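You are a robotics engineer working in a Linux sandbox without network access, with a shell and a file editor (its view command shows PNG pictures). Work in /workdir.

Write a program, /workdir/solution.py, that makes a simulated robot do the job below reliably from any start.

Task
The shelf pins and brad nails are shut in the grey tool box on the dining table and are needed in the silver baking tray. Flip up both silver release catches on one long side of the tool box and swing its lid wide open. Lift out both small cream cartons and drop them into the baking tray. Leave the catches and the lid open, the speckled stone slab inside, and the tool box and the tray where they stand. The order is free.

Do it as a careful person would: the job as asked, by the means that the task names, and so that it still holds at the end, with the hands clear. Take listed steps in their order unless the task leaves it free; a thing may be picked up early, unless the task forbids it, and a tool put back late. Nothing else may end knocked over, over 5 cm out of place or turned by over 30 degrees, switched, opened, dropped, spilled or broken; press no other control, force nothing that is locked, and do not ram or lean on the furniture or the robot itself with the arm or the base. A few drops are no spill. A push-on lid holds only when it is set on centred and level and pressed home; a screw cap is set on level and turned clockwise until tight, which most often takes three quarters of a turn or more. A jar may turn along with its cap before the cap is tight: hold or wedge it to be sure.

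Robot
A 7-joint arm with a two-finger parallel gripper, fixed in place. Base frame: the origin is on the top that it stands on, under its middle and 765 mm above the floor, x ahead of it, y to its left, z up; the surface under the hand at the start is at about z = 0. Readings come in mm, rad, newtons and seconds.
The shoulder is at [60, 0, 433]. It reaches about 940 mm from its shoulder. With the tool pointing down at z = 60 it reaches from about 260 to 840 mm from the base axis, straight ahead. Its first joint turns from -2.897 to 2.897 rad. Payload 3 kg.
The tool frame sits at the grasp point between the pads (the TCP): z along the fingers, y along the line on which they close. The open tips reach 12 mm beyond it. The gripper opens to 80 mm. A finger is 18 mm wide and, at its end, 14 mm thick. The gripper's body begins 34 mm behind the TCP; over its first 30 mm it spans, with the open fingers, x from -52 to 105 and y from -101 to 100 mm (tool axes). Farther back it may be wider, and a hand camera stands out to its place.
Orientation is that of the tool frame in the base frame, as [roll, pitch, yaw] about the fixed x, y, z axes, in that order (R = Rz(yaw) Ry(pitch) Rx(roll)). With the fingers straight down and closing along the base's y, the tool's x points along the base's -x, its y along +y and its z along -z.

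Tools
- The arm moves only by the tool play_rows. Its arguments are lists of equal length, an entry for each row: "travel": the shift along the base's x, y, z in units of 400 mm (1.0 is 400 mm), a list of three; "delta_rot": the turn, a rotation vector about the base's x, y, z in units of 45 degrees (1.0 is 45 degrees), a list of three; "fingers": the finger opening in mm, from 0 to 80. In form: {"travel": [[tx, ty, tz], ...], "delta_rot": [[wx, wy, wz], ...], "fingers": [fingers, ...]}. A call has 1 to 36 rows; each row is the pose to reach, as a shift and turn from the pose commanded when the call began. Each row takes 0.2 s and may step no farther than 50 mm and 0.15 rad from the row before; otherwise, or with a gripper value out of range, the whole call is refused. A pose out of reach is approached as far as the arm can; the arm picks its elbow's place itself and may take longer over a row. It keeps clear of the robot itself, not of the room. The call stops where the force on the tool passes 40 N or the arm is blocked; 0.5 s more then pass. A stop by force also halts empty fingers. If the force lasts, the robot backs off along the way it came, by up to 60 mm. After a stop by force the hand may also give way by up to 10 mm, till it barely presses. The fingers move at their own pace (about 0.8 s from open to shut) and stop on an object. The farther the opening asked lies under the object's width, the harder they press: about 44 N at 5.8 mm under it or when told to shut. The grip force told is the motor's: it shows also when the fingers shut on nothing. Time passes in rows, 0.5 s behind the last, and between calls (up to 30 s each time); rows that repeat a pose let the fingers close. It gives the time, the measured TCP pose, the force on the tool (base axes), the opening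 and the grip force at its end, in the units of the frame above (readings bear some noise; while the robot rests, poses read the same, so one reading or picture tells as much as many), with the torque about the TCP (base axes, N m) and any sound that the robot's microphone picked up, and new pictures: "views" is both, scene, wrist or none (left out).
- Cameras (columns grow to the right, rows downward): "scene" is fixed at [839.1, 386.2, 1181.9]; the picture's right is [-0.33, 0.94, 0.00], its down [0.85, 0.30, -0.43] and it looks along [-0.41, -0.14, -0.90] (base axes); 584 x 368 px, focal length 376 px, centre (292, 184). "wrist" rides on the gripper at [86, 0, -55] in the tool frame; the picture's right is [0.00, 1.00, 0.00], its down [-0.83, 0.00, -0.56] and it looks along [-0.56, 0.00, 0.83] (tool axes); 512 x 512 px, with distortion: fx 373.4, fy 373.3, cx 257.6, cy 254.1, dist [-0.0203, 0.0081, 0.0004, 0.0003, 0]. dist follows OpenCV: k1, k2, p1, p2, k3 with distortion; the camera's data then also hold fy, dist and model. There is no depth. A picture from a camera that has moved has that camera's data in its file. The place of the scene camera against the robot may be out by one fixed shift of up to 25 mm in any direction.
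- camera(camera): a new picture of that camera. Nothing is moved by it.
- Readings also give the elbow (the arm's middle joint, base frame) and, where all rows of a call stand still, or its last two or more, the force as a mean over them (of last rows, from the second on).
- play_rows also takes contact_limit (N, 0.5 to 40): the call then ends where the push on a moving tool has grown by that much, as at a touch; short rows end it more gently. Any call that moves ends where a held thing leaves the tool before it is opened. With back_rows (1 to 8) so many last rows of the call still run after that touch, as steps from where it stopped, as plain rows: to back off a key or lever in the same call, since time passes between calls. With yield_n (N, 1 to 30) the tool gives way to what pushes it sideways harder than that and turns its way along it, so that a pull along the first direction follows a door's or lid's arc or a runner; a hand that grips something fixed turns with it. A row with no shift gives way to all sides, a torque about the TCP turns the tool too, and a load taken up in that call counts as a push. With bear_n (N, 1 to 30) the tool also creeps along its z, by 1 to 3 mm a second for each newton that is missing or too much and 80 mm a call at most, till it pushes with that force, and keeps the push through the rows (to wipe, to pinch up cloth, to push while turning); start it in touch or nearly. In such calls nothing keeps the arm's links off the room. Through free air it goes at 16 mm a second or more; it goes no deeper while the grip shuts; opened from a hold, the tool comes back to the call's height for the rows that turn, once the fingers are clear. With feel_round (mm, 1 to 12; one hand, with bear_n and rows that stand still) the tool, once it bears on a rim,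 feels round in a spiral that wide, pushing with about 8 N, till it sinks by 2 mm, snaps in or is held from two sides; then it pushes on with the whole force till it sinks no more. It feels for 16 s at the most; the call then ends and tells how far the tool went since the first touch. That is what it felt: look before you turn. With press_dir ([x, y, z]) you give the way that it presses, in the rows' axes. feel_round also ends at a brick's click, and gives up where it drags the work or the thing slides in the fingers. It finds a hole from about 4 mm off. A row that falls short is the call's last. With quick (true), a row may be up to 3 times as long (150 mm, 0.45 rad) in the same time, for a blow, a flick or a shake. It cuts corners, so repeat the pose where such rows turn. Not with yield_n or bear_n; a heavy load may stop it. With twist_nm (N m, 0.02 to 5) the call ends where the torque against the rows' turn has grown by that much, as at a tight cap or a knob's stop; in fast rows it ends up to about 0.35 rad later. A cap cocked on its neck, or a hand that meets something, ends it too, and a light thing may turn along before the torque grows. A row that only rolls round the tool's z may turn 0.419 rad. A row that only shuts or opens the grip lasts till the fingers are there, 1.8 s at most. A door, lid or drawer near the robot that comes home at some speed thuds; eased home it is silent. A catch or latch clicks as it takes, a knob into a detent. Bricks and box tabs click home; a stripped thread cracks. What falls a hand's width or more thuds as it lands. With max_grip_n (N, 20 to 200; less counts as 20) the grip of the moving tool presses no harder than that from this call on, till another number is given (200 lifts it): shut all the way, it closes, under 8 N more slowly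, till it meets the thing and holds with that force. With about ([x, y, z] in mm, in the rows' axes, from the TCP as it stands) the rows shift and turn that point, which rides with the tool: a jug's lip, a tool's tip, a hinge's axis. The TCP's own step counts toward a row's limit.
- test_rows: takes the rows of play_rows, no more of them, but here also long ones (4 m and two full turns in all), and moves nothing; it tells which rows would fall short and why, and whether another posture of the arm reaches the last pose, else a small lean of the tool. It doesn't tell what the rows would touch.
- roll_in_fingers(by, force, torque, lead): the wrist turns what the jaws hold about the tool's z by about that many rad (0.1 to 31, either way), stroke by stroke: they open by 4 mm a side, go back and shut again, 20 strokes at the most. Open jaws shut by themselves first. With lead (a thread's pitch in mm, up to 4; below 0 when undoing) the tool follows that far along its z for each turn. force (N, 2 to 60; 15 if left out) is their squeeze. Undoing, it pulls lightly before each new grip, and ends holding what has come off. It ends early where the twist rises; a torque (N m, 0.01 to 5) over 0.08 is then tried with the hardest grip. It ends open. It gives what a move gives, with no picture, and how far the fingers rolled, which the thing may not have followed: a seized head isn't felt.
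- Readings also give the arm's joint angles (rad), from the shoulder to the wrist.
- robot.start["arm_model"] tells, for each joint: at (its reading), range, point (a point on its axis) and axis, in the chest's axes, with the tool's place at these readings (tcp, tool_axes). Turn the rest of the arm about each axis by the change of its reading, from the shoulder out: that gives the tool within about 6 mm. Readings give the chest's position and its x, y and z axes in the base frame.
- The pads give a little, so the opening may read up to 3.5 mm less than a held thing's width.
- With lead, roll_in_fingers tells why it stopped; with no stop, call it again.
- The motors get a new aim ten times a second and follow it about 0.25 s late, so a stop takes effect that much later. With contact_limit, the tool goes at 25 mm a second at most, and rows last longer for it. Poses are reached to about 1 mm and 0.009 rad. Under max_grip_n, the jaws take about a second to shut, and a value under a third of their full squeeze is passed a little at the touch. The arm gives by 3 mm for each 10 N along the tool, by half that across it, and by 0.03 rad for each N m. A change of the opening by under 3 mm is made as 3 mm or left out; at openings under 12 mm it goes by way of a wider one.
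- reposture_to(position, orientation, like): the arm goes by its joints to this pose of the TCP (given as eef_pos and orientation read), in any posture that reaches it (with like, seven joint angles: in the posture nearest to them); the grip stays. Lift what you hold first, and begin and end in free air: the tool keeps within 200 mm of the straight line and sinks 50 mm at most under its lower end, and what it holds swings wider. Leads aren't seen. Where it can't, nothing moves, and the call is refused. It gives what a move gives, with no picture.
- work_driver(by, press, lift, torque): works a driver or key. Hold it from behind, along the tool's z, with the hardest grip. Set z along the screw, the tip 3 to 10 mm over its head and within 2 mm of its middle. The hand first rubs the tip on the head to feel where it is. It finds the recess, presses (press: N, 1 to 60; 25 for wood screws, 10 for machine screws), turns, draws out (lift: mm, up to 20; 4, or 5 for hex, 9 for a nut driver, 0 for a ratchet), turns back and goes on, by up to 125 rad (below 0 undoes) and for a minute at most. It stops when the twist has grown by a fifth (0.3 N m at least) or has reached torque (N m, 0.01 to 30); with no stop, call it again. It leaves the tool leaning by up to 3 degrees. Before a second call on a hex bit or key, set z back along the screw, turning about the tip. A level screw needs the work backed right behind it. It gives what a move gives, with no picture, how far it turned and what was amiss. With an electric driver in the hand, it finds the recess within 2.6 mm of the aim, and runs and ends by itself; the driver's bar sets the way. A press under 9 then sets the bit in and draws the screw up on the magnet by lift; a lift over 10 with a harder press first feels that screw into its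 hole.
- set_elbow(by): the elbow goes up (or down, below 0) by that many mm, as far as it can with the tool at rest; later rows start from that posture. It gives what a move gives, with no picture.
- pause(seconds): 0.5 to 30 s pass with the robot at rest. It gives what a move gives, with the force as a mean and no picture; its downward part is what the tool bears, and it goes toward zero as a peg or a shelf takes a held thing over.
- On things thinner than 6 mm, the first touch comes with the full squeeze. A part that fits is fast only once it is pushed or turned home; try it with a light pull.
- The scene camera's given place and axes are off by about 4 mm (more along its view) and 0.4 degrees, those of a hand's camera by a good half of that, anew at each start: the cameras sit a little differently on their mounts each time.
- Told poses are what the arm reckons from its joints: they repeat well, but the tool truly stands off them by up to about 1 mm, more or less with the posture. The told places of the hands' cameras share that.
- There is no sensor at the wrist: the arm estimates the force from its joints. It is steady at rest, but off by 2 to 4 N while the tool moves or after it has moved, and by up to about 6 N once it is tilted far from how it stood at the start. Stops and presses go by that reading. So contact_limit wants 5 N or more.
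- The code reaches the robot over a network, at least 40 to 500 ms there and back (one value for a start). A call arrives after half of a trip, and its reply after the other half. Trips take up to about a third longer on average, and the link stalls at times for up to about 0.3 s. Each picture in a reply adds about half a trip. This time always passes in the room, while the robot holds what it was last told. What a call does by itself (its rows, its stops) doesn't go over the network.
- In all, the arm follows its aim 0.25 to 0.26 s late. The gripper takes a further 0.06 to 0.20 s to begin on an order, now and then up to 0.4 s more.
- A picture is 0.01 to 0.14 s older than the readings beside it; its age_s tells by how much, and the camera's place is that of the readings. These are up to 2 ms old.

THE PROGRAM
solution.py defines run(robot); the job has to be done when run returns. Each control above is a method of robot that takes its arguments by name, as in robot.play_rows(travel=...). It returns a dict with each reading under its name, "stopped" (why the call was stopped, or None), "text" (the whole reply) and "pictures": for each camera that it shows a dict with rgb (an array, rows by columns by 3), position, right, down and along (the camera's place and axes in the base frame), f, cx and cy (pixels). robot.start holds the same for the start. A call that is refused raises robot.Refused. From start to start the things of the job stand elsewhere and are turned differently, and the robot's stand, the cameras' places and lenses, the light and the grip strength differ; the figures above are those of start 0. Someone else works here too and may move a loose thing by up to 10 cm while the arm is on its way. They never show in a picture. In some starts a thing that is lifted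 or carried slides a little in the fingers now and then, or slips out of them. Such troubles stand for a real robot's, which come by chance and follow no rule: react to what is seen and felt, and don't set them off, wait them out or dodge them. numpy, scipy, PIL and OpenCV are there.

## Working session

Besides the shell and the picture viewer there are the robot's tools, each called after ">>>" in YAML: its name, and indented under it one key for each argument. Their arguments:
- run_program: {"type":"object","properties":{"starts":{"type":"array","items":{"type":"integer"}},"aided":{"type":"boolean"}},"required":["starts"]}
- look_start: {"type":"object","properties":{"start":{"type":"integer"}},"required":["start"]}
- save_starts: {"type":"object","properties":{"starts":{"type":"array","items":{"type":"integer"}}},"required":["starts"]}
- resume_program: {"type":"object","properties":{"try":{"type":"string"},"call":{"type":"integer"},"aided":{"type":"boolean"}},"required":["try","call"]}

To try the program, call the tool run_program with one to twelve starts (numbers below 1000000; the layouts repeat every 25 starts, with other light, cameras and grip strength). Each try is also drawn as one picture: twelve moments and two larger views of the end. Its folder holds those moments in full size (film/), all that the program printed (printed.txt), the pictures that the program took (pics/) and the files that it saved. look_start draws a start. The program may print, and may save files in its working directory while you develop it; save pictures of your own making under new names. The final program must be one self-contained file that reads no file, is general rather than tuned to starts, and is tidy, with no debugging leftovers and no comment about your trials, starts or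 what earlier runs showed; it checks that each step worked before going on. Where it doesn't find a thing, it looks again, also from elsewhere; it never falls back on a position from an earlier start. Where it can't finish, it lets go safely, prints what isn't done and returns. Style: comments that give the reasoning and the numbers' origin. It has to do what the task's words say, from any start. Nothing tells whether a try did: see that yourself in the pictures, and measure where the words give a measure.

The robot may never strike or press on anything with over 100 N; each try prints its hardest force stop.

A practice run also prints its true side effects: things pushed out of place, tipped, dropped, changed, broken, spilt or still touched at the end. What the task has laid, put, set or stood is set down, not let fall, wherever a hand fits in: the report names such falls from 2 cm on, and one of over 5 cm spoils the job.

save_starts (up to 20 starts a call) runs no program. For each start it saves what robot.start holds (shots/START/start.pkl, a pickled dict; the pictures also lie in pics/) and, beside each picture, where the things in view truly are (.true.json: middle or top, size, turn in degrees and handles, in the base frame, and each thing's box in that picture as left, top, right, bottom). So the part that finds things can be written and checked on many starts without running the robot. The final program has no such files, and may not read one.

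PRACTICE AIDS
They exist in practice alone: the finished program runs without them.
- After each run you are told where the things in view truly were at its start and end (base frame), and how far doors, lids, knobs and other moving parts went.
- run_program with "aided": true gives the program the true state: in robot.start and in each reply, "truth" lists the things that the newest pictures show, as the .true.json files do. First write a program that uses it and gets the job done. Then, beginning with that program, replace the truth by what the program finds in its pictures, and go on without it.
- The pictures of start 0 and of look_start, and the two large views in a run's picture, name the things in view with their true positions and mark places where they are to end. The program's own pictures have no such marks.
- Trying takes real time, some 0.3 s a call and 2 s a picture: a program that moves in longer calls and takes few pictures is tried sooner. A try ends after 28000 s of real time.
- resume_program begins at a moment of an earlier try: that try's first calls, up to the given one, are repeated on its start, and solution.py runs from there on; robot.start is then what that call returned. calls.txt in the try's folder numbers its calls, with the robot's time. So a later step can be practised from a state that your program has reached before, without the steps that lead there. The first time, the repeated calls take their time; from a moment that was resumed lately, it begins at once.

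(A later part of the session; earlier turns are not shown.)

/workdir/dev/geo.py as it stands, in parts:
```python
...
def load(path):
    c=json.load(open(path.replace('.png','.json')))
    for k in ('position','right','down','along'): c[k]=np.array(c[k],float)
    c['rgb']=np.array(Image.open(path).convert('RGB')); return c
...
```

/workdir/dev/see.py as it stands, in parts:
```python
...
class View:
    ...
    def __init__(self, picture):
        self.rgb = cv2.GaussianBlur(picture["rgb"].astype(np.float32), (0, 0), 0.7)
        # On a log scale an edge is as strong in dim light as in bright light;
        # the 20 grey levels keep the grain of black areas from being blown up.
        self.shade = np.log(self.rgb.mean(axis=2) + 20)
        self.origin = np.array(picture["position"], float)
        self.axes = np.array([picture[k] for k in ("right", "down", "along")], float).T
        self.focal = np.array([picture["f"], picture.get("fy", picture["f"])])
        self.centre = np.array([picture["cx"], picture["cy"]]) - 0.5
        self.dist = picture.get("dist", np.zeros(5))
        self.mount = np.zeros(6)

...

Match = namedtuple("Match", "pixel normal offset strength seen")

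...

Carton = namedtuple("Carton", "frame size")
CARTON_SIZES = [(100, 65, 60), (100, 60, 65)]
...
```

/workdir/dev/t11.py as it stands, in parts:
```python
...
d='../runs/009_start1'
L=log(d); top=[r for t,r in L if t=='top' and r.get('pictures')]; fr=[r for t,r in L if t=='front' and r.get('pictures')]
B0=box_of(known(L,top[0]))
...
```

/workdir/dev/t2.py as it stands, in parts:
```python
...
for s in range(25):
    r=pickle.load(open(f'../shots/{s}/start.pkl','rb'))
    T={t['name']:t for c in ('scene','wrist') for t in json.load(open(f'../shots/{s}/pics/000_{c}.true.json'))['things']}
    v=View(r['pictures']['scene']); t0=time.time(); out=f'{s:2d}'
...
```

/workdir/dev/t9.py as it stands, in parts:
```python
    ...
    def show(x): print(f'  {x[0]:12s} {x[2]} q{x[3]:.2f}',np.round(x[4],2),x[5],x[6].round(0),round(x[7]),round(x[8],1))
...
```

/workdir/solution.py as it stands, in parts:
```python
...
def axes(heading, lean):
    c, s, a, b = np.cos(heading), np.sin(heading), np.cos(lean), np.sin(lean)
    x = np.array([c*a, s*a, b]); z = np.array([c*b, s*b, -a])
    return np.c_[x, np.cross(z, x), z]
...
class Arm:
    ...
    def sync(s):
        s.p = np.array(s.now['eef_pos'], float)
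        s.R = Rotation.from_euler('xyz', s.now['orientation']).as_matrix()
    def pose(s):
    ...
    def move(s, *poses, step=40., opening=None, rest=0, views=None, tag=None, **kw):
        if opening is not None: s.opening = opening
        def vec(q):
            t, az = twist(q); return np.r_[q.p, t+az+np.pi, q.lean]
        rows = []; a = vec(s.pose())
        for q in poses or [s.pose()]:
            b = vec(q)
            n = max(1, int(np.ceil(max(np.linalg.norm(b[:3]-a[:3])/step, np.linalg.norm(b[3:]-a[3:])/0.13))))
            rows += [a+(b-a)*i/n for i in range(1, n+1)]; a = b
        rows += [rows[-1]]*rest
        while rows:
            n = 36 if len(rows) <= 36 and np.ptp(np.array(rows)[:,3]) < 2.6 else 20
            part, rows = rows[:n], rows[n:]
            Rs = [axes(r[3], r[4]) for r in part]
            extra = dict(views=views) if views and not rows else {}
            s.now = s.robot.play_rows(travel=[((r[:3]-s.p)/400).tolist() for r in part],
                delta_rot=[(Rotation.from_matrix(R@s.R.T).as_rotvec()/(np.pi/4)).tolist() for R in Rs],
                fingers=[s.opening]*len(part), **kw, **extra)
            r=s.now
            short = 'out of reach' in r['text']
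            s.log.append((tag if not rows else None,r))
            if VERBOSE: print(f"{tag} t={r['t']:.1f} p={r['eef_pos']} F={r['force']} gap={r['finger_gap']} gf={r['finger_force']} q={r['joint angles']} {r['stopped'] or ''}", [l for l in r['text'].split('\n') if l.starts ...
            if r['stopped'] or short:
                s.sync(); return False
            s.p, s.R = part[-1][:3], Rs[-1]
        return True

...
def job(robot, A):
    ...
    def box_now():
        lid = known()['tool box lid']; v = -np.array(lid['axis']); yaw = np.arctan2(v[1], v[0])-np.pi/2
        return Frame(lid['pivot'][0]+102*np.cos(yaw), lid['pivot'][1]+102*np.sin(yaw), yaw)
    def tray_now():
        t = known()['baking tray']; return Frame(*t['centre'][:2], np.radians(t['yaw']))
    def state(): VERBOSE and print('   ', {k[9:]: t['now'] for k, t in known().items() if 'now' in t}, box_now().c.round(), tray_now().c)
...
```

View /workdir/v/a.png

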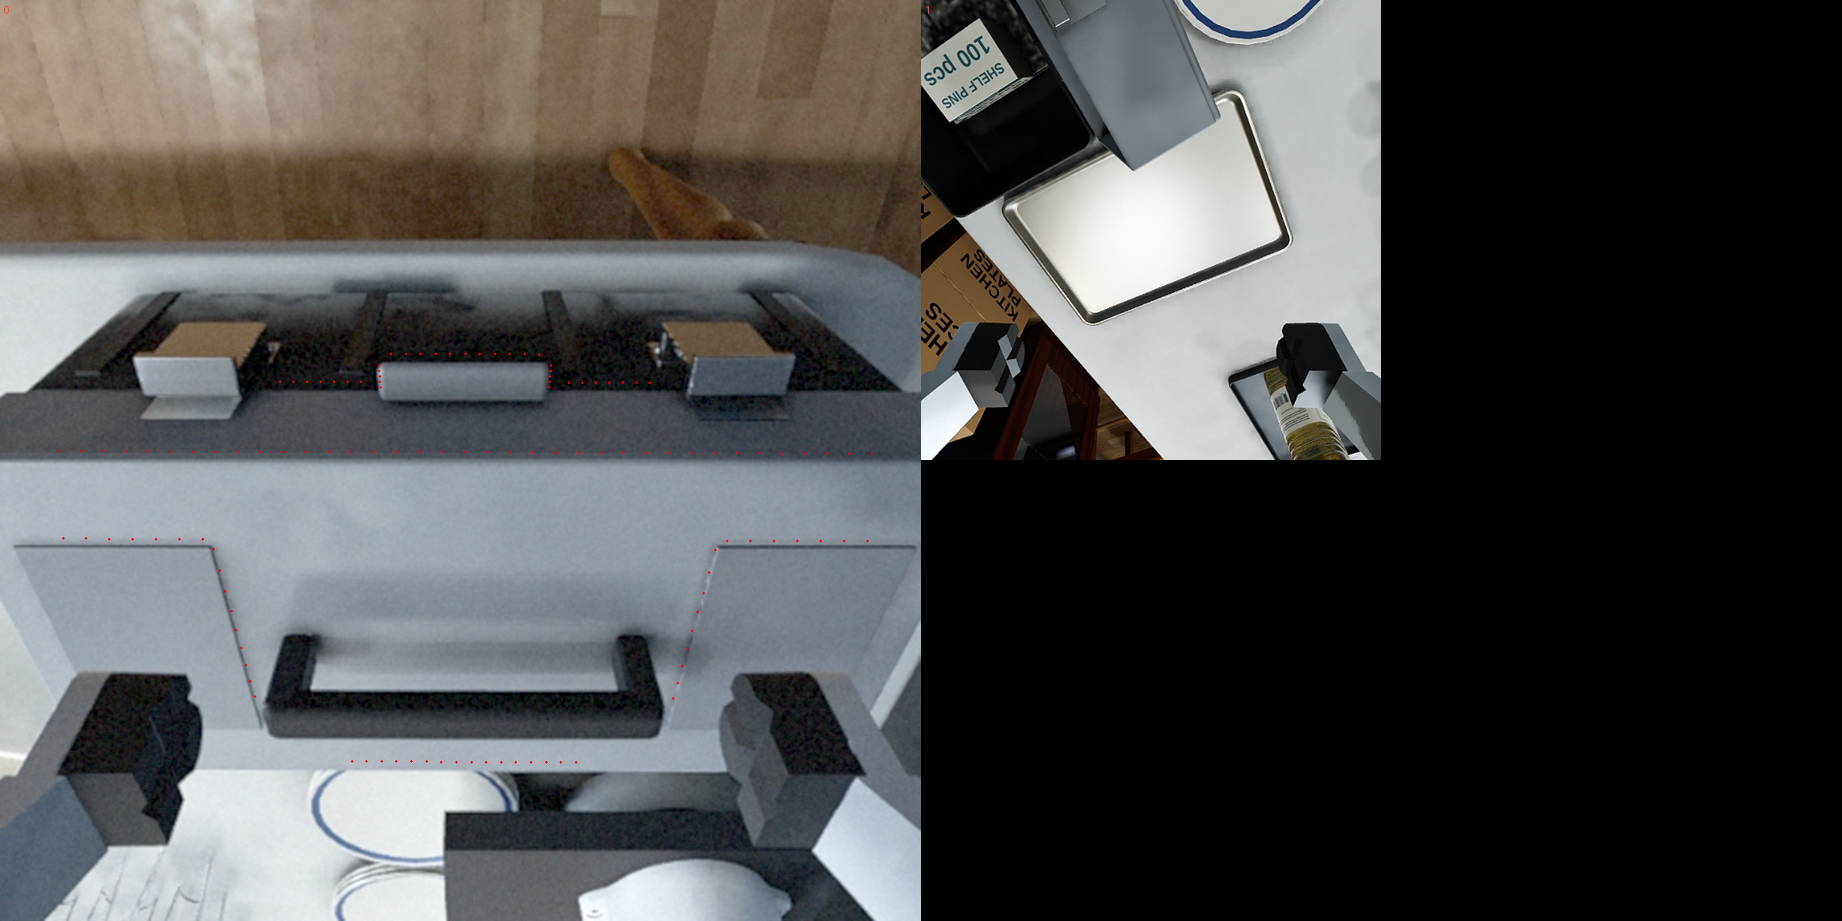

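```bash
cd /workdir/dev && cat > main.py <<'EOF'
"""Open the grey tool box and move its two cartons into the baking tray.

Things are found by fitting their known outlines to the edges in the pictures.
The catches and the lid are pinched from the sides and led round their hinges.
Each carton is gripped across its width, carried low and set down in the tray.
After each step the fingers' gap or a picture has to show that it worked.

Lengths are in mm; angles are in rad unless a comment says degrees. The sizes of
the things and of the hand were measured in pictures and by touch.
"""

from collections import namedtuple
from itertools import product

import cv2
import numpy as np
from scipy.optimize import least_squares
from scipy.spatial.transform import Rotation

UP = np.array([0.0, 0.0, 1.0])


class Unfinished(Exception):
    """The job cannot go on; the message tells why."""


def wrap(angle):
    return (angle + np.pi) % (2 * np.pi) - np.pi


class Frame:
    """The place of a thing. Its own axes are called u, v and z."""

    def __init__(self, x, y, z=0.0, yaw=0.0, pitch=0.0, roll=0.0):
        self.values = np.array([x, y, z, yaw, pitch, roll], float)
        self.origin, self.yaw = self.values[:3], yaw
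        self.axes = Rotation.from_euler("ZYX", [yaw, pitch, roll]).as_matrix()

    def at(self, points):
        return self.origin + np.asarray(points, float) @ self.axes.T

    def local(self, points):
        return (points - self.origin) @ self.axes

    def facing(self, direction):
        """The frame, turned by half a turn if its u axis points against the direction."""
        return Frame(*self.origin, self.yaw + np.pi * (self.axes[:, 0] @ direction < 0))


# ------------------------------------------------------------------ pictures

class View:
    """A picture together with the geometry of the camera that took it."""

    def __init__(self, picture, mount=(0.0,) * 6):
        # On a log scale an edge is as strong in dim light as in bright light.
        # The 20 grey levels added keep the grain in black areas small.
        grey = picture["rgb"].astype(np.float32).mean(axis=2)
        self.shade = np.log(cv2.GaussianBlur(grey, (0, 0), 0.7) + 20)
        self.white = np.percentile(self.shade, 97)
        self.origin = np.array(picture["position"], float)
        self.axes = np.array([picture[key] for key in ("right", "down", "along")], float).T
        self.focal = np.array([picture["f"], picture.get("fy", picture["f"])])
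        self.centre = np.array([picture["cx"], picture["cy"]]) - 0.5  # as an array index
        self.distortion = picture.get("dist", np.zeros(5))
        self.mount = np.array(mount)  # how far the camera is shifted and turned on its mount

    def project(self, points):
        """Pixels of points in the base frame, by OpenCV's lens model."""
        p = (points - self.origin) @ self.axes
        p = p - self.mount[:3] - np.cross(self.mount[3:], p)
        xy = (p[..., :2] / np.maximum(p[..., 2:], 1.0)).clip(-2, 2)
        k1, k2, p1, p2, k3 = self.distortion
        r2 = (xy ** 2).sum(axis=-1, keepdims=True)
        scale = 1 + r2 * (k1 + r2 * (k2 + r2 * k3)) + 2 * (xy @ [p2, p1])[..., None]
        return (xy * scale + r2 * [p2, p1]) * self.focal + self.centre

    def patch(self, frame, half_u, half_v, z=0.0):
        """The shade on a rectangle of a thing, seen square on at 1 mm a pixel."""
        u, v = np.meshgrid(np.arange(-half_u, half_u), np.arange(-half_v, half_v))
        return sample(self.shade, self.project(frame.at(np.dstack([u, v, np.full(u.shape, z)]))))


def sample(image, pixels):
    """The image's values at an array of pixels, NaN outside it."""
    flat = pixels.reshape(-1, pixels.shape[-2], 2).astype(np.float32)
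    return cv2.remap(image, flat, None, cv2.INTER_LINEAR, borderValue=np.nan).reshape(pixels.shape[:-1])


# An outline is an array with a row for each short piece of edge: start, end, sign.
# The sign is 1 if the right side is the brighter one, -1 if the left, 0 if either may be.

def line(start, end, sign=0, piece=25.0):
    points = np.linspace(start, end, 1 + max(1, round(np.linalg.norm(np.subtract(end, start)) / piece)))
    return np.c_[points[:-1], points[1:], np.full(len(points) - 1, sign)]


def rectangle(half_u, half_v, z, v=0.0, sign=0, corner=3.0, piece=25.0):
    """A level rectangle without its corners; sign 1 means brighter outside."""
    a, b = half_u - corner, half_v - corner
    sides = [(half_u, -b, half_u, b), (a, half_v, -a, half_v),
             (-half_u, b, -half_u, -b), (-a, -half_v, a, -half_v)]
    return np.vstack([line((u0, v + v0, z), (u1, v + v1, z), sign, piece) for u0, v0, u1, v1 in sides])


def search(view, outline, centre, reach, cell, z=0.0, count=3, faint=0.04):
    """The best few (score, frame) for a level outline that is the same after half a turn.

    The picture is laid flat at each height of the outline and correlated with it at
    every yaw. Edges count by direction, not by contrast, once they are clearly more
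    than faint (shade per cell). A score of 1 means that every edge is there.
    """
    radius = int(np.linalg.norm(outline[:, :2], axis=1).max() / cell) + 4
    half = cv2.getOptimalDFTSize(int(reach / cell) + radius)
    ticks = np.arange(-half, half) * cell
    x, y = np.meshgrid(centre[0] + ticks, centre[1] + ticks)

    layers = []
    for height, signed in {(row[2], row[6] != 0) for row in outline}:
        pixels = view.project(np.dstack([x, y, np.full(x.shape, z + height)]))
        pixels_per_cell = cell * view.focal[0] / abs(view.origin[2] - z - height)
        smooth = cv2.GaussianBlur(view.shade, (0, 0), 0.4 * np.clip(pixels_per_cell, 1, 8))
        slope_y, slope_x = np.gradient(sample(smooth, pixels))
        edges = np.nan_to_num(slope_x + 1j * slope_y)
        edges /= np.hypot(np.abs(edges), faint)
        edges = edges if signed else edges ** 2  # squaring makes opposite slopes alike
        edges = cv2.GaussianBlur(np.dstack([edges.real, edges.imag]), (0, 0), 0.8) @ np.array([1, 1j])
        pieces = outline[(outline[:, 2] == height) & ((outline[:, 6] != 0) == signed)]
        layers.append((np.fft.fft2(edges), pieces, signed))

    yaws = np.radians(np.arange(-90, 90, 4))
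    scores = []
    for yaw in yaws:
        spectrum = 0
        for edges, pieces, signed in layers:
            start, end = ((pieces[:, k] + 1j * pieces[:, k + 1]) * np.exp(1j * yaw) / cell for k in (0, 3))
            normal = -1j * (end - start) / np.abs(end - start)
            points = np.linspace(start, end, 9)[1::2].round()
            template = np.zeros(x.shape, complex)
            np.add.at(template, (points.imag.astype(int), points.real.astype(int)),
                      (normal * pieces[:, 6] if signed else normal ** 2) / len(points))
            spectrum = spectrum + edges * np.fft.fft2(template).conj()
        scores.append(np.fft.ifft2(spectrum).real / len(outline))

    best, best_yaw = np.max(scores, axis=0), yaws[np.argmax(scores, axis=0)]
    best[np.maximum(np.abs(x - centre[0]), np.abs(y - centre[1])) > reach] = -1
    found = []
    for _ in range(count):
        peak = np.unravel_index(best.argmax(), best.shape)
        found.append((best[peak], Frame(x[peak], y[peak], z, best_yaw[peak])))
        best[np.hypot(x - x[peak], y - y[peak]) < 0.4 * radius * cell] = -1
    return found


Match = namedtuple("Match", "pixel normal offset strength seen")


def match_edges(view, outline, frame, span):
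    """For each piece of the outline, the likeliest edge up to span pixels beside it."""
    along = view.project(frame.at(np.linspace(outline[:, :3], outline[:, 3:6], 7, axis=1)))
    normal = (along[:, -1] - along[:, 0])[:, ::-1] * [-1, 1]
    normal /= np.linalg.norm(normal, axis=1, keepdims=True) + 1e-9
    offsets = np.arange(-span - 1, span + 1.1, 0.5)
    profile = sample(view.shade, along[:, None] + offsets[:, None, None] * normal[:, None, None]).mean(axis=2)
    seen = np.isfinite(profile).all(axis=1)
    slope = np.nan_to_num(profile[:, 2:] - profile[:, :-2])
    slope = np.where(outline[:, 6:] == 0, np.abs(slope), slope * outline[:, 6:])
    before, here, after, offsets = slope[:, :-2], slope[:, 1:-1], slope[:, 2:], offsets[2:-2]
    # Among clear edges (0.15 a pixel and more) the nearest wins, not the strongest.
    worth = np.minimum(here, 0.15) * (1 - 0.6 * (offsets / span) ** 2) * (here > before) * (here >= after)
    pick = np.arange(len(outline)), worth.argmax(axis=1)
    parabola = (after - before) / np.maximum(2 * here - before - after, 1e-6)
    offset = offsets[pick[1]] + 0.25 * parabola[pick].clip(-1, 1)
    return Match(along[:, 3] + offset[:, None] * normal, normal, offset, here[pick] * (worth[pick] > 0) * seen, seen)


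def support(view, outline, frame, within=1.5):
    """The share of the outline in view that lies within so many pixels of an edge."""
    match = match_edges(view, outline, frame, 3)
    above_grain = np.clip(match.strength / 0.012 - 0.5, 0, 1)
    close = np.clip(2 - np.abs(match.offset) / within, 0, 1)
    return (above_grain * close).sum() / max(match.seen.sum(), 0.6 * len(outline))


def contrast(view, outline, frame):
    """The usual strength of the edges under an outline; grain alone gives 0.02."""
    return np.median(match_edges(view, outline, frame, 4).strength)


def fit(sights, frame, spans, loose=False, calibrate=False):
    """Move the frame until each (view, outline) agrees with its picture.

    The edges are looked for anew in each of the ever narrower spans. A loose thing
    may also rise, sink and tilt. To calibrate is to fit the views' common mount too.
    """
    # What each value may change by at the cost of one pixel's miss; 0 holds it fixed.
    # The hand camera's mount is said to be off by about 2 mm and 0.2 degrees.
    slack = np.array([1e3, 1e3, 20 * loose, 1e3, 0.1 * loose, 0.1 * loose]
                     + [1.5 * calibrate] * 3 + [0.004 * calibrate] * 3)
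    free = slack > 0
    first = np.r_[frame.values, sights[0][0].mount]

    def apply(change):
        values = first.copy()
        values[free] += change
        for view, _ in sights:
            view.mount = values[6:]
        return Frame(*values[:6])

    def misses(change, matches):
        moved = apply(change)
        parts = [change / slack[free]]
        for (view, outline), match in zip(sights, matches):
            miss = view.project(moved.at((outline[:, :3] + outline[:, 3:6]) / 2)) - match.pixel
            parts.append((miss * match.normal).sum(axis=1) * np.minimum(match.strength / 0.05, 1))
        return np.concatenate(parts)

    change = np.zeros(free.sum())
    for span in spans:
        matches = [match_edges(view, outline, apply(change), span) for view, outline in sights]
        change = least_squares(misses, change, args=(matches,), loss="cauchy", f_scale=span / 4,
                               x_scale="jac", max_nfev=20).x
    return apply(change)


# ---------------------------------------------------------------- the things

# The tool box's frame lies on the table under its middle: u points to the side with
# the catches and v runs along its length. The body is 200 x 400 x 125.
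HANDLE = rectangle(9.5, 79.5, 215, sign=1, piece=12)
LID = np.vstack([rectangle(99.5, 199, 178), HANDLE])
LID_FROM_TOP = np.vstack([LID, rectangle(60, 39.5, 181.5, v=-140), rectangle(60, 39.5, 181.5, v=140)])
LIP = np.vstack([line((104, -35, 136), (114, -35, 136), -1, 4),
                 line((118.5, -30, 135), (118.5, 30, 135), -1, 12),
                 line((114, 35, 136), (104, 35, 136), -1, 4)])
LID_FROM_FRONT = np.vstack(
    [LIP, line((99.5, -150, 178), (99.5, 150, 178), -1), line((-99.5, -60, 178), (-99.5, 60, 178))]
    + [line((100.5, v, 125), (100.5, v + 35, 125), -1, 12) for v in (-80, 45)]  # lower edge beside the lip
    + [line((60, v, 181.5), (60, v + 56, 181.5)) for v in (-160, 104)]  # the raised panels' fronts
    + [line((55, v, 181.5), (-40, v, 181.5)) for v in (-100.5, 100.5)])  # and their inner sides
CATCH_V = (-112, 112)
OPEN_CATCH = np.vstack([line((120, -18, 80), (144, -18, 77), piece=8),
                        line((151, -16, 80), (151, 16, 80), piece=8),
                        line((144, 18, 77), (120, 18, 80), piece=8)])
WALL_TOP, BOX_FLOOR, SLAB_TOP = 125, 4, 24

# Parts that swing, as (u, z) in the box's frame and in degrees. The pads bear on
# "grip" when the TCP stands at "tcp"; the lean keeps the hand's body off the lid. Each
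# is let go 3 degrees short of its stop, so that it is never pressed against that.
Hinged = namedtuple("Hinged", "pivot grip tcp lean width opening force angle")
CATCH_SWING = Hinged((104, 91), (114, 135), (118, 140), lean=20, width=40, opening=62, force=20, angle=-97)
LID_SWING = Hinged((-102, 125), (112, 134), (116, 138), lean=28, width=70, opening=80, force=30, angle=102)

# The tray is 390 x 270 x 18; its bright floor ends at a dark wall.
TRAY = np.vstack([rectangle(193, 133, 18, corner=20), rectangle(180, 120, 6, corner=15, sign=-1)])
TRAY_HALF, TRAY_RIM, TRAY_FLOOR = np.array([195, 135]), 18, 4

# A carton's frame lies in the middle of its upper face, u along its length.
Carton = namedtuple("Carton", "frame size")
CARTON_SIZES = ((100, 65, 60), (100, 60, 65))  # upright, and fallen on its side
CARTON_COUNT = 2


def carton_points(carton, spread=0.5, z=0.0):
    """Nine points of a level cut through the carton; a spread of 0.5 reaches its corners."""
    grid = np.array(list(product((-spread, 0, spread), (-spread, 0, spread), (0,))))
    return carton.frame.at(grid * carton.size + z * UP)


def print_share(view, carton):
    """How much of the upper face is covered by thin dark strokes; the lettering covers 0.1 or more."""
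    face = np.nan_to_num(view.patch(carton.frame, carton.size[0] / 2 - 6, carton.size[1] / 2 - 6))
    return np.mean(cv2.morphologyEx(face, cv2.MORPH_BLACKHAT, np.ones((11, 11))) > 0.2)


def rate_carton(view, carton):
    """From 0 to 2: one point for crisp edges and one for a plain margin inside them."""
    half_u, half_v = carton.size[0] / 2, carton.size[1] / 2
    face = view.patch(carton.frame, half_u, half_v)
    # Cream card is among the brightest things in view, even in the hand's shadow.
    if np.isnan(face).mean() > 0.4 or np.nanpercentile(face, 70) < view.white - 0.5:
        return 0.0
    margin = rectangle(half_u - 3, half_v - 3, 0, corner=0, piece=2)[:, :3]
    margin = sample(view.shade, view.project(carton.frame.at(margin)))
    steps = np.abs(margin - np.roll(margin, 2))
    edges = support(view, rectangle(half_u, half_v, 0, piece=16), carton.frame, within=0.7)
    return edges + np.mean(steps[np.isfinite(steps)] < 0.06)


def refit_carton(view, carton, spans):
    face = rectangle(carton.size[0] / 2, carton.size[1] / 2, 0, piece=16)
    return carton._replace(frame=fit([(view, face)], carton.frame, spans, loose=True))


def overlap(carton, other):
    inner = other.frame.local(carton_points(carton, 0.35))
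    return (np.abs(inner[:, :2]) < np.array(other.size[:2]) / 2).all(axis=1).any()


def find_cartons(view, centre, reach, floors):
    """The cartons that lie near centre on a floor of one of the given heights, best first."""
    rated = []
    for size, floor in product(CARTON_SIZES, floors):
        face, top = rectangle(size[0] / 2, size[1] / 2, 0), floor + size[2]
        for _, guess in search(view, face, centre, reach, 2.5, z=top, count=5, faint=0.015):
            carton = refit_carton(view, Carton(guess, size), (5, 3))
            if abs(carton.frame.origin[2] - top) < 20:
                # Bare rectangles also arise between other things' edges; print speaks for a carton.
                rated.append((rate_carton(view, carton) + 0.15 * (print_share(view, carton) > 0.04), carton))
    cartons = []
    for rating, carton in sorted(rated, key=lambda entry: -entry[0]):
        if rating > 1.85 and not any(overlap(carton, other) for other in cartons):
            cartons.append(carton)
    return cartons


# ------------------------------------------------------------------- the arm

# The hand never rolls. Its heading is the way from the fingers to the hand camera;
# with a positive lean the fingers point that way too and the camera's side rises.
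Pose = namedtuple("Pose", "position heading lean")

SHOULDER = np.array([60.0, 0.0, 433.0])
UPPER_ARM, FOREARM = 326.6, 392.8  # stretched straight they make 719
HIGH = 400  # at this TCP height the hand passes over the open lid (335) and over bottles

# Points on the hand's lower surface (tool frame): body, bracket at the back, camera.
HAND = np.array(
    [(x, y, z) for x, z in ((-32, -90), (-32, -60), (-26, -34), (0, -34), (26, -34), (32, -60), (32, -90))
     for y in np.linspace(-101, 101, 9)]
    + list(product((-52,), (-50, 0, 50), (-46, -60, -75, -100)))
    + [(x, y, z) for x, z in ((45, -50), (70, -50), (95, -50), (108, -64), (108, -90)) for y in (-30, 0, 30)])

Block = namedtuple("Block", "frame low high")


def tool_axes(pose):
    c, s = np.cos(pose.heading), np.sin(pose.heading)
    x = np.array([c * np.cos(pose.lean), s * np.cos(pose.lean), np.sin(pose.lean)])
    z = np.array([c * np.sin(pose.lean), s * np.sin(pose.lean), -np.cos(pose.lean)])
    return np.c_[x, np.cross(z, x), z]


def raised(pose, by):
    return pose._replace(position=pose.position + by * UP)


def at_least(pose, z):
    return raised(pose, max(0.0, z - pose.position[2]))


def polar(pose):
    """Radius and bearing from the first joint's axis, height, the last joint's twist, lean."""
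    x, y = (pose.position - SHOULDER)[:2]
    bearing = np.arctan2(y, x)
    # The twist is counted from the middle of the last joint's range, 135 degrees
    # from the camera facing outward, so that no turn leads across its stops.
    twist = wrap(pose.heading - bearing + 0.75 * np.pi)
    return np.array([np.hypot(x, y), bearing, pose.position[2], twist, pose.lean])


def from_polar(radius, bearing, z, twist, lean):
    position = np.array([SHOULDER[0] + radius * np.cos(bearing), radius * np.sin(bearing), z])
    return Pose(position, twist + bearing - 0.75 * np.pi, lean)


def path(poses, step):
    """Rows through the poses. They curve round the robot's base and keep under 0.15 rad each."""
    rows = []
    for a, b in zip(map(polar, poses), map(polar, poses[1:])):
        radius, bearing, z, twist, lean = b - a
        length = np.linalg.norm([radius, max(a[0], b[0]) * bearing, z])
        count = max(1, int(np.ceil(max(length / step, np.hypot(bearing + twist, lean) / 0.13))))
        rows += [from_polar(*row) for row in np.linspace(a, b, count + 1)[1:]]
    return rows


def wrist(pose):
    """The wrist joint: 207 behind the TCP and 88 aside from the tool's axis, toward the shoulder."""
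    along = tool_axes(pose)[:, 2]
    behind = pose.position - 207 * along
    aside = np.cross(along, np.cross(SHOULDER - behind, along))
    return behind + 88 * aside / np.linalg.norm(aside)


def stretch(pose):
    return np.linalg.norm(wrist(pose) - SHOULDER)


def reachable(pose):
    """The elbow is short of straight and the last joint (2.9 rad each way) short of its stops."""
    return stretch(pose) < 705 and abs(polar(pose)[3]) < 2.6


def turn_between(a, b):
    _, bearing, _, twist, _ = polar(b) - polar(a)
    return abs(bearing + twist)


def distance(points, block):
    local = block.frame.local(points)
    return np.linalg.norm(local - local.clip(block.low, block.high), axis=1)


def clearance(pose, blocks, opening=80):
    """How near the fingers, hand, wrist and forearm come to any of the blocks."""
    # A finger is 18 wide and 14 thick at its tip, and thickens upward.
    fingers = [(x, side * (opening / 2 + thick), z) for x in (-9, 9) for side in (-1, 1)
               for thick, z in ((0, 12), (14, 12), (18, -10), (25, -30))]
    hand = pose.position + np.vstack([HAND, fingers, (0, 0, -130), (0, 0, -220)]) @ tool_axes(pose).T
    # The elbow is taken to stand upright over the line from the shoulder to the wrist.
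    joint, span = wrist(pose), stretch(pose)
    out = (joint - SHOULDER) / span
    left = np.cross(UP, out) / np.hypot(*out[:2])
    foot = (UPPER_ARM ** 2 - FOREARM ** 2 + span ** 2) / (2 * span)
    elbow = SHOULDER + foot * out + np.sqrt(max(UPPER_ARM ** 2 - foot ** 2, 0)) * np.cross(out, left)
    forearm = np.linspace(joint, (joint + elbow) / 2, 4)
    # Wrist and forearm are balls; the forearm's lower half bulges to the left.
    points = np.vstack([hand, forearm, forearm[:3] + 85 * left])
    radii = np.r_[np.zeros(len(hand) - 2), [52] * 2, [60] * 4, [48] * 3]
    return min((distance(points, block) - radii).min() for block in blocks)


def carton_block(carton):
    length, width, height = carton.size
    return Block(carton.frame, (-length / 2, -width / 2, -height), (length / 2, width / 2, 0))


class Arm:
    """Moves by absolute poses; keeps the commanded pose that the rows are counted from."""

    def __init__(self, robot):
        self.robot = robot
        self.reading = robot.start
        self.opening = 80.0
        self.mount = np.zeros(6)
        self.take_measured_pose()

    def take_measured_pose(self):
        self.axes = Rotation.from_euler("xyz", self.reading["orientation"]).as_matrix()
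        x = self.axes[:, 0]
        self.pose = Pose(np.array(self.reading["eef_pos"], float), np.arctan2(x[1], x[0]), np.arcsin(x[2]))

    def move(self, *poses, step=40, opening=None, rest=0, **options):
        """Go through the poses, then rest for so many rows. False if the move ended early."""
        if opening is not None:
            self.opening = opening
        rows = path([self.pose, *poses], step)
        rows += (rows[-1:] or [self.pose]) * rest
        for first in range(0, len(rows), 24):  # 24 rows turn by less than half a turn
            part = rows[first:first + 24]
            turns = Rotation.from_matrix([tool_axes(row) @ self.axes.T for row in part])
            self.reading = self.robot.play_rows(
                travel=[((row.position - self.pose.position) / 400).tolist() for row in part],
                delta_rot=(turns.as_rotvec() / (np.pi / 4)).tolist(),
                fingers=[self.opening] * len(part), **options)
            if self.reading["stopped"] or "out of reach" in self.reading["text"]:
                self.take_measured_pose()
                return False
            self.pose, self.axes = part[-1], tool_axes(part[-1])
        return True

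    def feel(self, *poses, limit=8):
        """Move slowly and stop at a touch; the force reading is off by up to 4 N on the move."""
        return self.move(*poses, step=10, contact_limit=limit)

    def grip(self, force, width):
        self.move(opening=0, max_grip_n=force, rest=6)
        return self.holds(width)

    def holds(self, width):
        """The pads give by up to 3.5 mm; a thing that sits askew reads wider."""
        return self.opening == 0 and abs(self.reading["finger_gap"] - width) < 7

    def release(self, opening=80):
        self.move(opening=opening, rest=4)

    def look(self, camera="wrist"):
        picture = self.robot.camera(camera=camera)["pictures"][camera]
        return View(picture, self.mount) if camera == "wrist" else View(picture)


# ------------------------------------------------------------------- the job

TRIES = 3
PICK_LEAN = np.radians(22)  # lifts the hand camera over the box's wall and turns it down at the carton
GRIP_DEPTH = 9  # TCP under a carton's top: the whole pad bears, and the hand stays clear of the walls
CARRY_Z = 215  # a carton hangs 51 under the TCP, so it passes 39 over the box's wall

Grasp = namedtuple("Grasp", "worth room pose carton")


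def shortfall(have, want):
    return np.maximum(0, want - have) ** 2


class Job:
    def __init__(self, robot):
        self.arm = Arm(robot)
        self.start_views = [View(picture) for picture in robot.start["pictures"].values()]
        self.box = self.tray = None
        self.shut_catches = list(CATCH_V)
        self.lid_open = False
        self.placed = []  # the cartons that are in the tray
        self.lost = None  # where a carton was last known to be, if it has gone astray

    def do(self):
        self.find_box()
        self.open_catches()
        self.open_lid()
        self.find_tray()
        self.move_cartons()
        self.check_lid()
        if not self.lid_open:
            raise Unfinished("the lid has not stayed open")

    def left_undone(self):
        steps = [f"open {len(self.shut_catches)} of the catches"] * bool(self.shut_catches)
        steps += ["open the lid"] * (not self.lid_open)
        missing = CARTON_COUNT - len(self.placed)
        return steps + [f"put {missing} of the cartons into the tray"] * (missing > 0)

    def let_go(self):
        """Lower what is held until it rests on something, open the hand and lift it clear."""
        arm = self.arm
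        if arm.opening == 0 and arm.reading["finger_gap"] > 10:
            arm.feel(raised(arm.pose, 40 - arm.pose.position[2]), limit=6)
        arm.release()
        arm.move(at_least(arm.pose, HIGH))

    # -------------------------------------------------------- getting about

    def outward(self, u, v, z, lean):
        """At (u, v, z) of the box with the camera on the catches' side, fingers toward the box."""
        return Pose(self.box.at((u, v, z)), self.box.yaw, -np.radians(lean))

    def over_box(self, z, v=0, lean=PICK_LEAN):
        """Over the box with the camera on the hinge's side, looking straight in."""
        return Pose(self.box.at((30, v, z)), self.box.yaw + np.pi, lean)

    def box_blocks(self, inside=False):
        """The open box as obstacles. From inside its walls count as endlessly thick."""
        lid = Frame(*self.box.at((-102, 0, WALL_TOP)), self.box.yaw, pitch=np.radians(-105))
        blocks = [Block(lid, (0, -200, 0), (205, 200, 55)), Block(lid, (90, -80, 55), (115, 80, 95))]
        if inside:
            walls = [(95, -900, 900, 900), (-900, -900, -95, 900), (-900, 195, 900, 900), (-900, -900, 900, -195)]
        else:
            walls = [(-100, -200, 100, 200), (100, -135, 155, 135)]  # the body and the open catches
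        return blocks + [Block(self.box, (u0, v0, 0), (u1, v1, WALL_TOP)) for u0, v0, u1, v1 in walls]

    def in_box(self, point):
        return (np.abs(self.box.local(point)[:2]) < (100, 200)).all()

    def in_tray(self, carton):
        return (np.abs(self.tray.local(carton_points(carton))[:, :2]) < TRAY_HALF - 5).all()

    def travel(self, pose, *low_ways, **options):
        """Go to the pose by the first of the low ways that clears the open box, or else high up."""
        arm = self.arm
        for way in low_ways:
            if all(clearance(row, self.box_blocks()) > 15 for row in path([arm.pose, *way, pose], 25)):
                return arm.move(*way, pose, **options)
        return arm.move(at_least(arm.pose, HIGH), at_least(pose, HIGH), pose, **options)

    def look_down_at(self, point, z):
        """A picture from straight above the point, taken with the least turn of the hand."""
        poses = []
        for heading in np.radians(np.arange(0, 360, 15)):
            # At a lean of 28 degrees the camera stands 50 beside the TCP and looks nearly straight down.
            position = np.array([point[0] - 50 * np.cos(heading), point[1] - 50 * np.sin(heading), z])
            pose = Pose(position, heading, np.radians(28))
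            poses.append(pose if clearance(pose, self.box_blocks()) > 30 else at_least(pose, HIGH))
        pose = min(poses, key=lambda p: turn_between(self.arm.pose, p) + shortfall(-stretch(p), -680) / 100
                   + 10 * (not reachable(p)))
        self.travel(pose, rest=1, opening=80)
        return self.arm.look()

    # ----------------------------------------------- finding box and tray

    def surveys(self):
        """Pictures of the table: those at hand first, then new ones from all round the robot."""
        yield self.start_views + [self.arm.look("scene")]
        for bearing in np.radians([0, 50, 100, -50, -100]):
            self.travel(from_polar(380, bearing, 540, -np.pi / 4, np.radians(10)), rest=1)
            yield [self.arm.look("scene"), self.arm.look()]

    def guesses(self, outline, plausible):
        """Rough places for the outline, the best of each survey first and none twice."""
        tried = []
        for views in self.surveys():
            found = [(score, fit([(view, outline)], frame, (5, 3)), view) for view in views
                     for score, frame in search(view, outline, (300, 0), 900, 6)]
            for score, frame, view in sorted(found, key=lambda entry: -entry[0]):
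                radius, bearing = polar(Pose(frame.origin, 0, 0))[:2]
                ahead = 200 < radius < 950 and abs(bearing) < 2
                new = all(np.linalg.norm(frame.origin - old.origin) > 60 for old in tried)
                # Clutter alone scores about 0.4.
                if score > 0.45 and ahead and new and plausible(view, frame):
                    tried.append(frame)
                    yield frame

    def find_box(self):
        # The handle is black on grey, so its edges are strong even in the far scene camera.
        for guess in self.guesses(LID, lambda view, frame: contrast(view, HANDLE, frame) > 0.12):
            # The lid looks the same from both sides; try the side away from the robot first.
            away = guess.origin - SHOULDER
            if self.measure_box(guess.facing(away)) or self.measure_box(guess.facing(-away)):
                return
        raise Unfinished("the tool box was not found")

    def measure_box(self, guess):
        """Fit the shut lid from above and from the front; False unless its lip is on that side.

        The hand turns by half a turn between the two pictures, so the error of the
        camera's mount changes sign and can be fitted too. That leaves about 1 mm.
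        """
        arm, self.box = self.arm, guess
        self.travel(self.over_box(480, lean=np.radians(28)), rest=1, opening=80)
        top = arm.look()
        _, lid = search(top, LID, guess.origin, 150, 4, count=1)[0]
        lid = fit([(top, LID_FROM_TOP)], lid.facing(guess.axes[:, 0]), (12, 7, 4))
        if support(top, LID, lid) < 0.7 or contrast(top, HANDLE, lid) < 0.12:
            return False
        self.box = lid
        front = self.look_at_front()
        self.box = fit([(top, LID_FROM_TOP), (front, LID_FROM_FRONT)], lid, (24, 14, 7, 4, 3), calibrate=True)
        if not self.front_fits(front):
            return False
        arm.mount = front.mount
        return True

    def look_at_front(self):
        self.arm.move(self.outward(150, 0, 330, 0), rest=1, opening=80)
        return self.arm.look()

    def front_fits(self, view):
        return support(view, LID_FROM_FRONT, self.box) > 0.7 and contrast(view, LIP, self.box) > 0.12

    def follow_box(self):
        """A picture of the shut box's front, by which its place is brought up to date."""
        view = self.look_at_front()
        self.box = fit([(view, LID_FROM_FRONT)], self.box, (12, 6, 3))
        if not self.front_fits(view):
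            self.start_views = []  # the box may have been moved since
            self.find_box()
            view = self.arm.look()
        return view

    def find_tray(self):
        def plausible(view, frame):
            floor = view.patch(frame, 160, 100, TRAY_FLOOR)
            return (not self.in_box(frame.origin) and np.isfinite(floor).mean() > 0.5
                    and np.nanmedian(floor) > view.white - 0.7)

        for guess in self.guesses(TRAY, plausible):
            if self.measure_tray(guess):
                return
        raise Unfinished("the baking tray was not found")

    def measure_tray(self, guess):
        """Look at the tray from above; note where it is and which cartons are still in it."""
        view = self.look_down_at(guess.origin, 420)
        score, tray = search(view, TRAY, guess.origin, 150, 5, count=1)[0]
        if score < 0.55:
            return False
        self.tray = fit([(view, TRAY)], tray, (5, 3))
        for carton in list(self.placed):
            # Against the bright tray a carton's edges fade, but its print does not.
            seen = print_share(view, carton) > 0.04 or rate_carton(view, refit_carton(view, carton, (5, 3))) > 1.7
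            if not (seen and self.in_tray(carton)):
                self.placed = [other for other in self.placed if other is not carton]
                self.lost = carton.frame.origin
        return True

    # ------------------------------------------------------ catches and lid

    def swing_open(self, part, v):
        """Pinch a catch or the lid's lip from both sides and lead it round its hinge."""
        arm = self.arm
        pivot, grip, tcp = (complex(*point) for point in (part.pivot, part.grip, part.tcp))
        # The hand keeps its orientation: the part turns between the pads.
        angles = np.radians(np.linspace(0, part.angle, 25))
        arc = [self.outward(p.real, v, p.imag, part.lean)
               for p in pivot + (grip - pivot) * np.exp(1j * angles) + tcp - grip]

        # Come down from 65 higher, where the fingers are over the lid's top, and a little outside it.
        arm.move(self.outward(tcp.real + 7, v, tcp.imag + 65, part.lean), opening=part.opening)
        opened = False
        if arm.feel(arc[0]) and arm.grip(part.force, part.width):
            # The first step is felt, so that nothing is forced that is still locked.
            opened = arm.feel(arc[1], limit=15) and arm.move(*arc[2:], rest=1) and arm.holds(part.width)
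            if not opened and arm.holds(part.width):
                reached = np.argmin([np.linalg.norm(pose.position - arm.pose.position) for pose in arc])
                arm.move(*arc[reached::-1])  # ease it shut again
        arm.release(part.opening)
        u, _, z = self.box.local(arm.pose.position)
        arm.move(self.outward(u + 8, v, max(z + 60, 205), part.lean))
        return opened

    def open_catches(self):
        for v in CATCH_V:
            for _ in range(TRIES):
                swung = self.swing_open(CATCH_SWING, v)
                view = self.follow_box()
                # An open catch stands out from the black body with a contrast of 0.2 or more.
                standing_out = contrast(view, OPEN_CATCH, Frame(*self.box.at((0, v, 0)), self.box.yaw))
                if standing_out > (0.05 if swung else 0.12):
                    self.shut_catches.remove(v)
                    break
            else:
                raise Unfinished("a catch would not open")

    def open_lid(self):
        for _ in range(TRIES):
            self.swing_open(LID_SWING, 0)
            self.arm.move(self.outward(30, 0, 440, 10))  # away from the lid before the hand turns round
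            self.check_lid()
            if self.lid_open:
                return
            self.follow_box()  # a lid let go of early falls either wide open or shut
        raise Unfinished("the lid would not open")

    def check_lid(self):
        """From above, the open box is black: some 1.8 under white in shade, the grey lid 0.7."""
        self.travel(self.over_box(480, lean=np.radians(28)), rest=1)
        view = self.arm.look()
        self.lid_open = np.nanmedian(view.patch(self.box, 90, 190, WALL_TOP)) < view.white - 1.3

    # -------------------------------------------------------------- cartons

    def move_cartons(self):
        # Each shifted or slipped carton costs a round or two.
        for _ in range(8 * CARTON_COUNT):
            self.work_on_a_carton()
            if len(self.placed) >= CARTON_COUNT:
                return
        raise Unfinished("the cartons could not be held")

    def work_on_a_carton(self):
        for cartons in self.carton_sightings():
            if len(self.placed) >= CARTON_COUNT:
                return
            grasp = self.best_grasp(cartons)
            if grasp:
                return self.carry(grasp, cartons)
            drag = self.best_drag(cartons)
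            if drag:
                return self.drag(*drag)
        raise Unfinished("no further carton was found where the hand can take it")

    def carton_sightings(self):
        """Lists of cartons outside the tray: where one went astray, in the box, then all about."""
        if self.lost is not None and not self.in_box(self.lost):
            yield self.cartons_on_table(self.lost)
        for v, z in ((0, 280), (-80, 320), (80, 320)):
            self.travel(self.over_box(z, v), [], rest=1, opening=80)
            cartons = find_cartons(self.arm.look(), self.box.origin, 170, (SLAB_TOP, BOX_FLOOR))
            yield [c for c in cartons if all(self.in_box(point) for point in carton_points(c))]
        side = np.sign(self.box.local(self.tray.origin)[1])
        for point in (self.box.at((0, side * 290, 0)), self.tray.at((-110, 0, 0)), self.tray.at((110, 0, 0))):
            yield self.cartons_on_table(point)

    def cartons_on_table(self, point):
        """The cartons that lie about near the point. One that fell into the tray may stay there."""
        loose = []
        for carton in find_cartons(self.look_down_at(point, 330), point, 170, (TRAY_FLOOR,)):
            if self.in_box(carton.frame.origin) or any(overlap(carton, other) for other in self.placed):
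                continue
            (self.placed if self.in_tray(carton) else loose).append(carton)
        return loose

    def blocks_round(self, carton, cartons):
        others = [carton_block(other) for other in cartons + self.placed if other is not carton]
        return self.box_blocks(self.in_box(carton.frame.origin)) + others

    def best_grasp(self, cartons, least_room=4):
        """The grip across a carton that leaves the hand most room, or None if the hand fits nowhere."""
        grasps = []
        for carton in cartons:
            blocks = self.blocks_round(carton, cartons)
            way = np.linalg.norm(carton.frame.origin - self.tray.origin)
            for shift, turn, lean in product(range(-30, 31, 10), (0, np.pi), (PICK_LEAN, 0.0)):
                pose = Pose(carton.frame.at((shift, 0, -GRIP_DEPTH)), carton.frame.yaw + turn, lean)
                room = clearance(pose, blocks) if reachable(pose) else 0
                if room >= least_room:
                    # More than 12 mm of room gains nothing. Rather grip the middle, leaning, with
                    # little turn, and the carton nearer the tray, so that none is carried over the other.
                    worth = (min(room, 12) - 0.2 * abs(shift) + 10 * lean
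                             - 2 * turn_between(self.arm.pose, pose) - 0.01 * way)
                    grasps.append(Grasp(worth, room, pose, carton))
        return max(grasps, key=lambda grasp: grasp.worth, default=None)

    def best_drag(self, cartons):
        """The shortest slide of a carton that makes room for the hand: fingertip poses, or None."""
        for length, carton in product(range(15, 121, 15), cartons):
            for angle in carton.frame.yaw + np.radians([90, 270, 0, 180, 45, 135, 225, 315]):
                way = np.array([np.cos(angle), np.sin(angle), 0.0])
                moved = carton._replace(frame=Frame(*carton.frame.values + np.r_[length * way, 0, 0, 0]))
                after = [moved if other is carton else other for other in cartons]
                if not (self.can_slide(carton, moved, cartons) and self.best_grasp(after, least_room=9)):
                    continue
                blocks = self.blocks_round(carton, cartons)
                for lean, turn in product((PICK_LEAN, 0.0, -PICK_LEAN), np.arange(4) * np.pi / 2):
                    # Pressing behind the middle keeps the carton from tipping. The tips'
                    # lowest edge is 12 under the TCP when upright and 14.5 when leaning.
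                    touch = Pose(carton.frame.origin - 12 * way + 14 * UP, carton.frame.yaw + turn, lean)
                    ends = touch, touch._replace(position=touch.position + length * way)
                    if all(reachable(pose) and clearance(pose, blocks, opening=0) > 5 for pose in ends):
                        return touch, length * way
        return None

    def can_slide(self, carton, moved, cartons):
        """Nothing is in the way, and the carton will not go over an edge."""
        blocks = self.blocks_round(carton, cartons)
        (u0, v0, _), (u1, v1, _) = (self.box.local(c.frame.origin) for c in (carton, moved))
        if self.in_box(carton.frame.origin):
            # The slab is 160 x 200; the carton's middle stays 25 inside its edges.
            supported = abs(u1) < 55 and abs(v1) < 75 and abs(v0) < 100
        else:
            supported = u1 < u0 + 10  # the table may end right at the box's front
            blocks.append(Block(self.tray, np.r_[-TRAY_HALF, 0], np.r_[TRAY_HALF, TRAY_RIM]))
        sweep = np.linspace(*(carton_points(c, z=10 - c.size[2]) for c in (carton, moved)), 5)[1:]
        return supported and all(distance(sweep.reshape(-1, 3), block).min() > 2 for block in blocks)

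    def drag(self, touch, shift):
        """Press the shut fingertips on a carton and slide it; the pads hold better than its floor."""
        arm = self.arm
        self.travel(at_least(touch, CARRY_Z), [], opening=0)
        if arm.move(raised(touch, 15), step=25, rest=1) and not arm.feel(raised(touch, -10), limit=5):
            pressed = raised(arm.pose, -2.5)  # the arm gives 3 mm for 10 N, so this presses with about 8 N
            arm.move(pressed, rest=2)
            arm.move(pressed._replace(position=pressed.position + shift), step=4, rest=1)
        arm.move(at_least(arm.pose, CARRY_Z))

    def best_spot(self, grasp):
        """The hand's pose for setting the carton down, leaving a good spot for the one to come."""
        carton, hand = grasp.carton, grasp.pose
        blocks = self.box_blocks()
        taken = [other.frame.origin for other in self.placed]
        # From the TCP to the carton's middle, along the heading.
        ahead = (carton.frame.origin - hand.position) @ [np.cos(hand.heading), np.sin(hand.heading), 0]
        z = TRAY_FLOOR + carton.size[2] - GRIP_DEPTH
        # Hand and wrist up to a bottle's height should stay over the tray: tall things may stand beside it.
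        bulk = np.vstack([HAND, list(product((-55, 55), (-55, 55), (-240,)))])
        spots = []
        for turn in np.radians(np.arange(0, 360, 15)):
            along = np.array([np.cos(turn), np.sin(turn)])
            footprint = np.maximum(50 * np.abs(along) + 33 * np.abs(along[::-1]), 55 * np.abs(along[::-1]))
            outline = (bulk @ tool_axes(Pose(None, turn, hand.lean)).T)[:, :2]
            for middle in product(range(-120, 121, 20), range(-60, 61, 15)):
                tcp = middle - ahead * along
                pose = Pose(self.tray.at((*tcp, z)), self.tray.yaw + turn, hand.lean)
                rim = (TRAY_HALF - np.abs(middle) - footprint).min()
                centre = self.tray.at((*middle, z + GRIP_DEPTH))
                # A carton's corners are 60 from its middle, so two of them need 120.
                apart = min((np.linalg.norm((centre - other)[:2]) for other in taken), default=np.inf)
                if rim < 22 or apart < 122 or not reachable(pose):
                    continue
                room = clearance(pose, blocks)
                if room > 15:
                    overhang = (np.abs(tcp + outline) - TRAY_HALF).max()
                    cost = (shortfall(rim, 55) + shortfall(apart, 145) + shortfall(room, 60)
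                            + shortfall(-overhang, 0) + shortfall(-stretch(pose), -670)
                            + 100 * turn_between(hand, pose))
                    spots.append((cost, room, pose, Carton(Frame(*centre, pose.heading), carton.size)))
        if not spots:
            raise Unfinished("the hand cannot reach a free place in the tray")
        spots.sort(key=lambda spot: spot[0])
        choice = spots[0]
        if len(self.placed) + 1 < CARTON_COUNT:
            costs = np.array([spot[0] for spot in spots])
            centres = np.array([spot[3].frame.origin for spot in spots])
            apart = np.linalg.norm(centres[:, None] - centres, axis=2)
            pair = np.unravel_index(np.argmin(costs[:, None] + costs + 10 * shortfall(apart, 145)), apart.shape)
            choice = max((spots[index] for index in pair), key=lambda spot: spot[1])  # the one farther from the box
        return choice[2:]

    def pick_up(self, grasp, cartons):
        """False if the carton is no longer where it was seen, or does not come along."""
        arm, carton = self.arm, grasp.carton
        self.travel(at_least(grasp.pose, CARRY_Z), [], opening=80)
        # A last look with the fingertips 13 over its top: someone may have moved it meanwhile.
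        held = arm.move(raised(grasp.pose, GRIP_DEPTH + 28), step=25, rest=1)
        if held:
            view = arm.look()
            now = refit_carton(view, carton, (24, 12, 6, 3))
            shift = (now.frame.origin - carton.frame.origin) * (1, 1, 0)
            pose = grasp.pose._replace(position=grasp.pose.position + shift,
                                       heading=grasp.pose.heading + now.frame.yaw - carton.frame.yaw)
            held = (np.linalg.norm(shift) < 8 and support(view, rectangle(50, carton.size[1] / 2, 0), now.frame) > 0.6
                    and clearance(pose, self.blocks_round(carton, cartons)) > 2
                    and arm.move(raised(pose, GRIP_DEPTH + 28)) and arm.feel(pose)
                    and arm.grip(35, carton.size[1]) and arm.move(at_least(pose, CARRY_Z), step=20, rest=2)
                    and arm.holds(carton.size[1]))
        return held

    def carry(self, grasp, cartons):
        """Take a carton to the tray and set it down; if it is lost on the way, note where."""
        arm, width = self.arm, grasp.carton.size[1]
        spot, landed = self.best_spot(grasp)
        arrived = False
        if self.pick_up(grasp, cartons):
            # Stay low: straight there, or first out past the box's end, clear of the lid.
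            side = np.sign(self.box.local(spot.position)[1])
            past_end = arm.pose._replace(position=self.box.at((0, side * 290, CARRY_Z)))
            self.travel(at_least(spot, CARRY_Z), [], [past_end], step=25)
            if arm.holds(width):
                if np.linalg.norm((arm.pose.position - spot.position)[:2]) > 20:
                    raise Unfinished("the way to the tray is blocked")
                # The last 40 mm are felt, as the carton may have slid down in the fingers.
                if arm.move(raised(spot, 40), step=25):
                    arm.feel(raised(spot, -8), limit=5)
                arrived = arm.holds(width)
        self.lost = None if arrived else arm.pose.position
        arm.release()
        arm.move(at_least(arm.pose, CARRY_Z))
        if arrived:
            self.placed.append(landed)
            if not self.measure_tray(self.tray):
                self.find_tray()


def run(robot):
    job = Job(robot)
    try:
        job.do()
    except (Unfinished, robot.Refused) as reason:
        print(f"Stopped: {reason}. Still to do: {', '.join(job.left_undone())}.")
        job.let_go()
    else:
        print("Done: the catches and the lid are open, and both cartons are in the tray.")
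EOF
cat > shim.py <<'EOF'


# ---- practice-only logging
import pickle as _pickle, sys as _sys, time as _time
_run = run
_LOG, _NOTES = [], []
FAULT = None
class _Spy:
    def __init__(s, robot): s._r = robot; s.start = robot.start; s.Refused = robot.Refused; _LOG.append(('start', 'start', robot.start))
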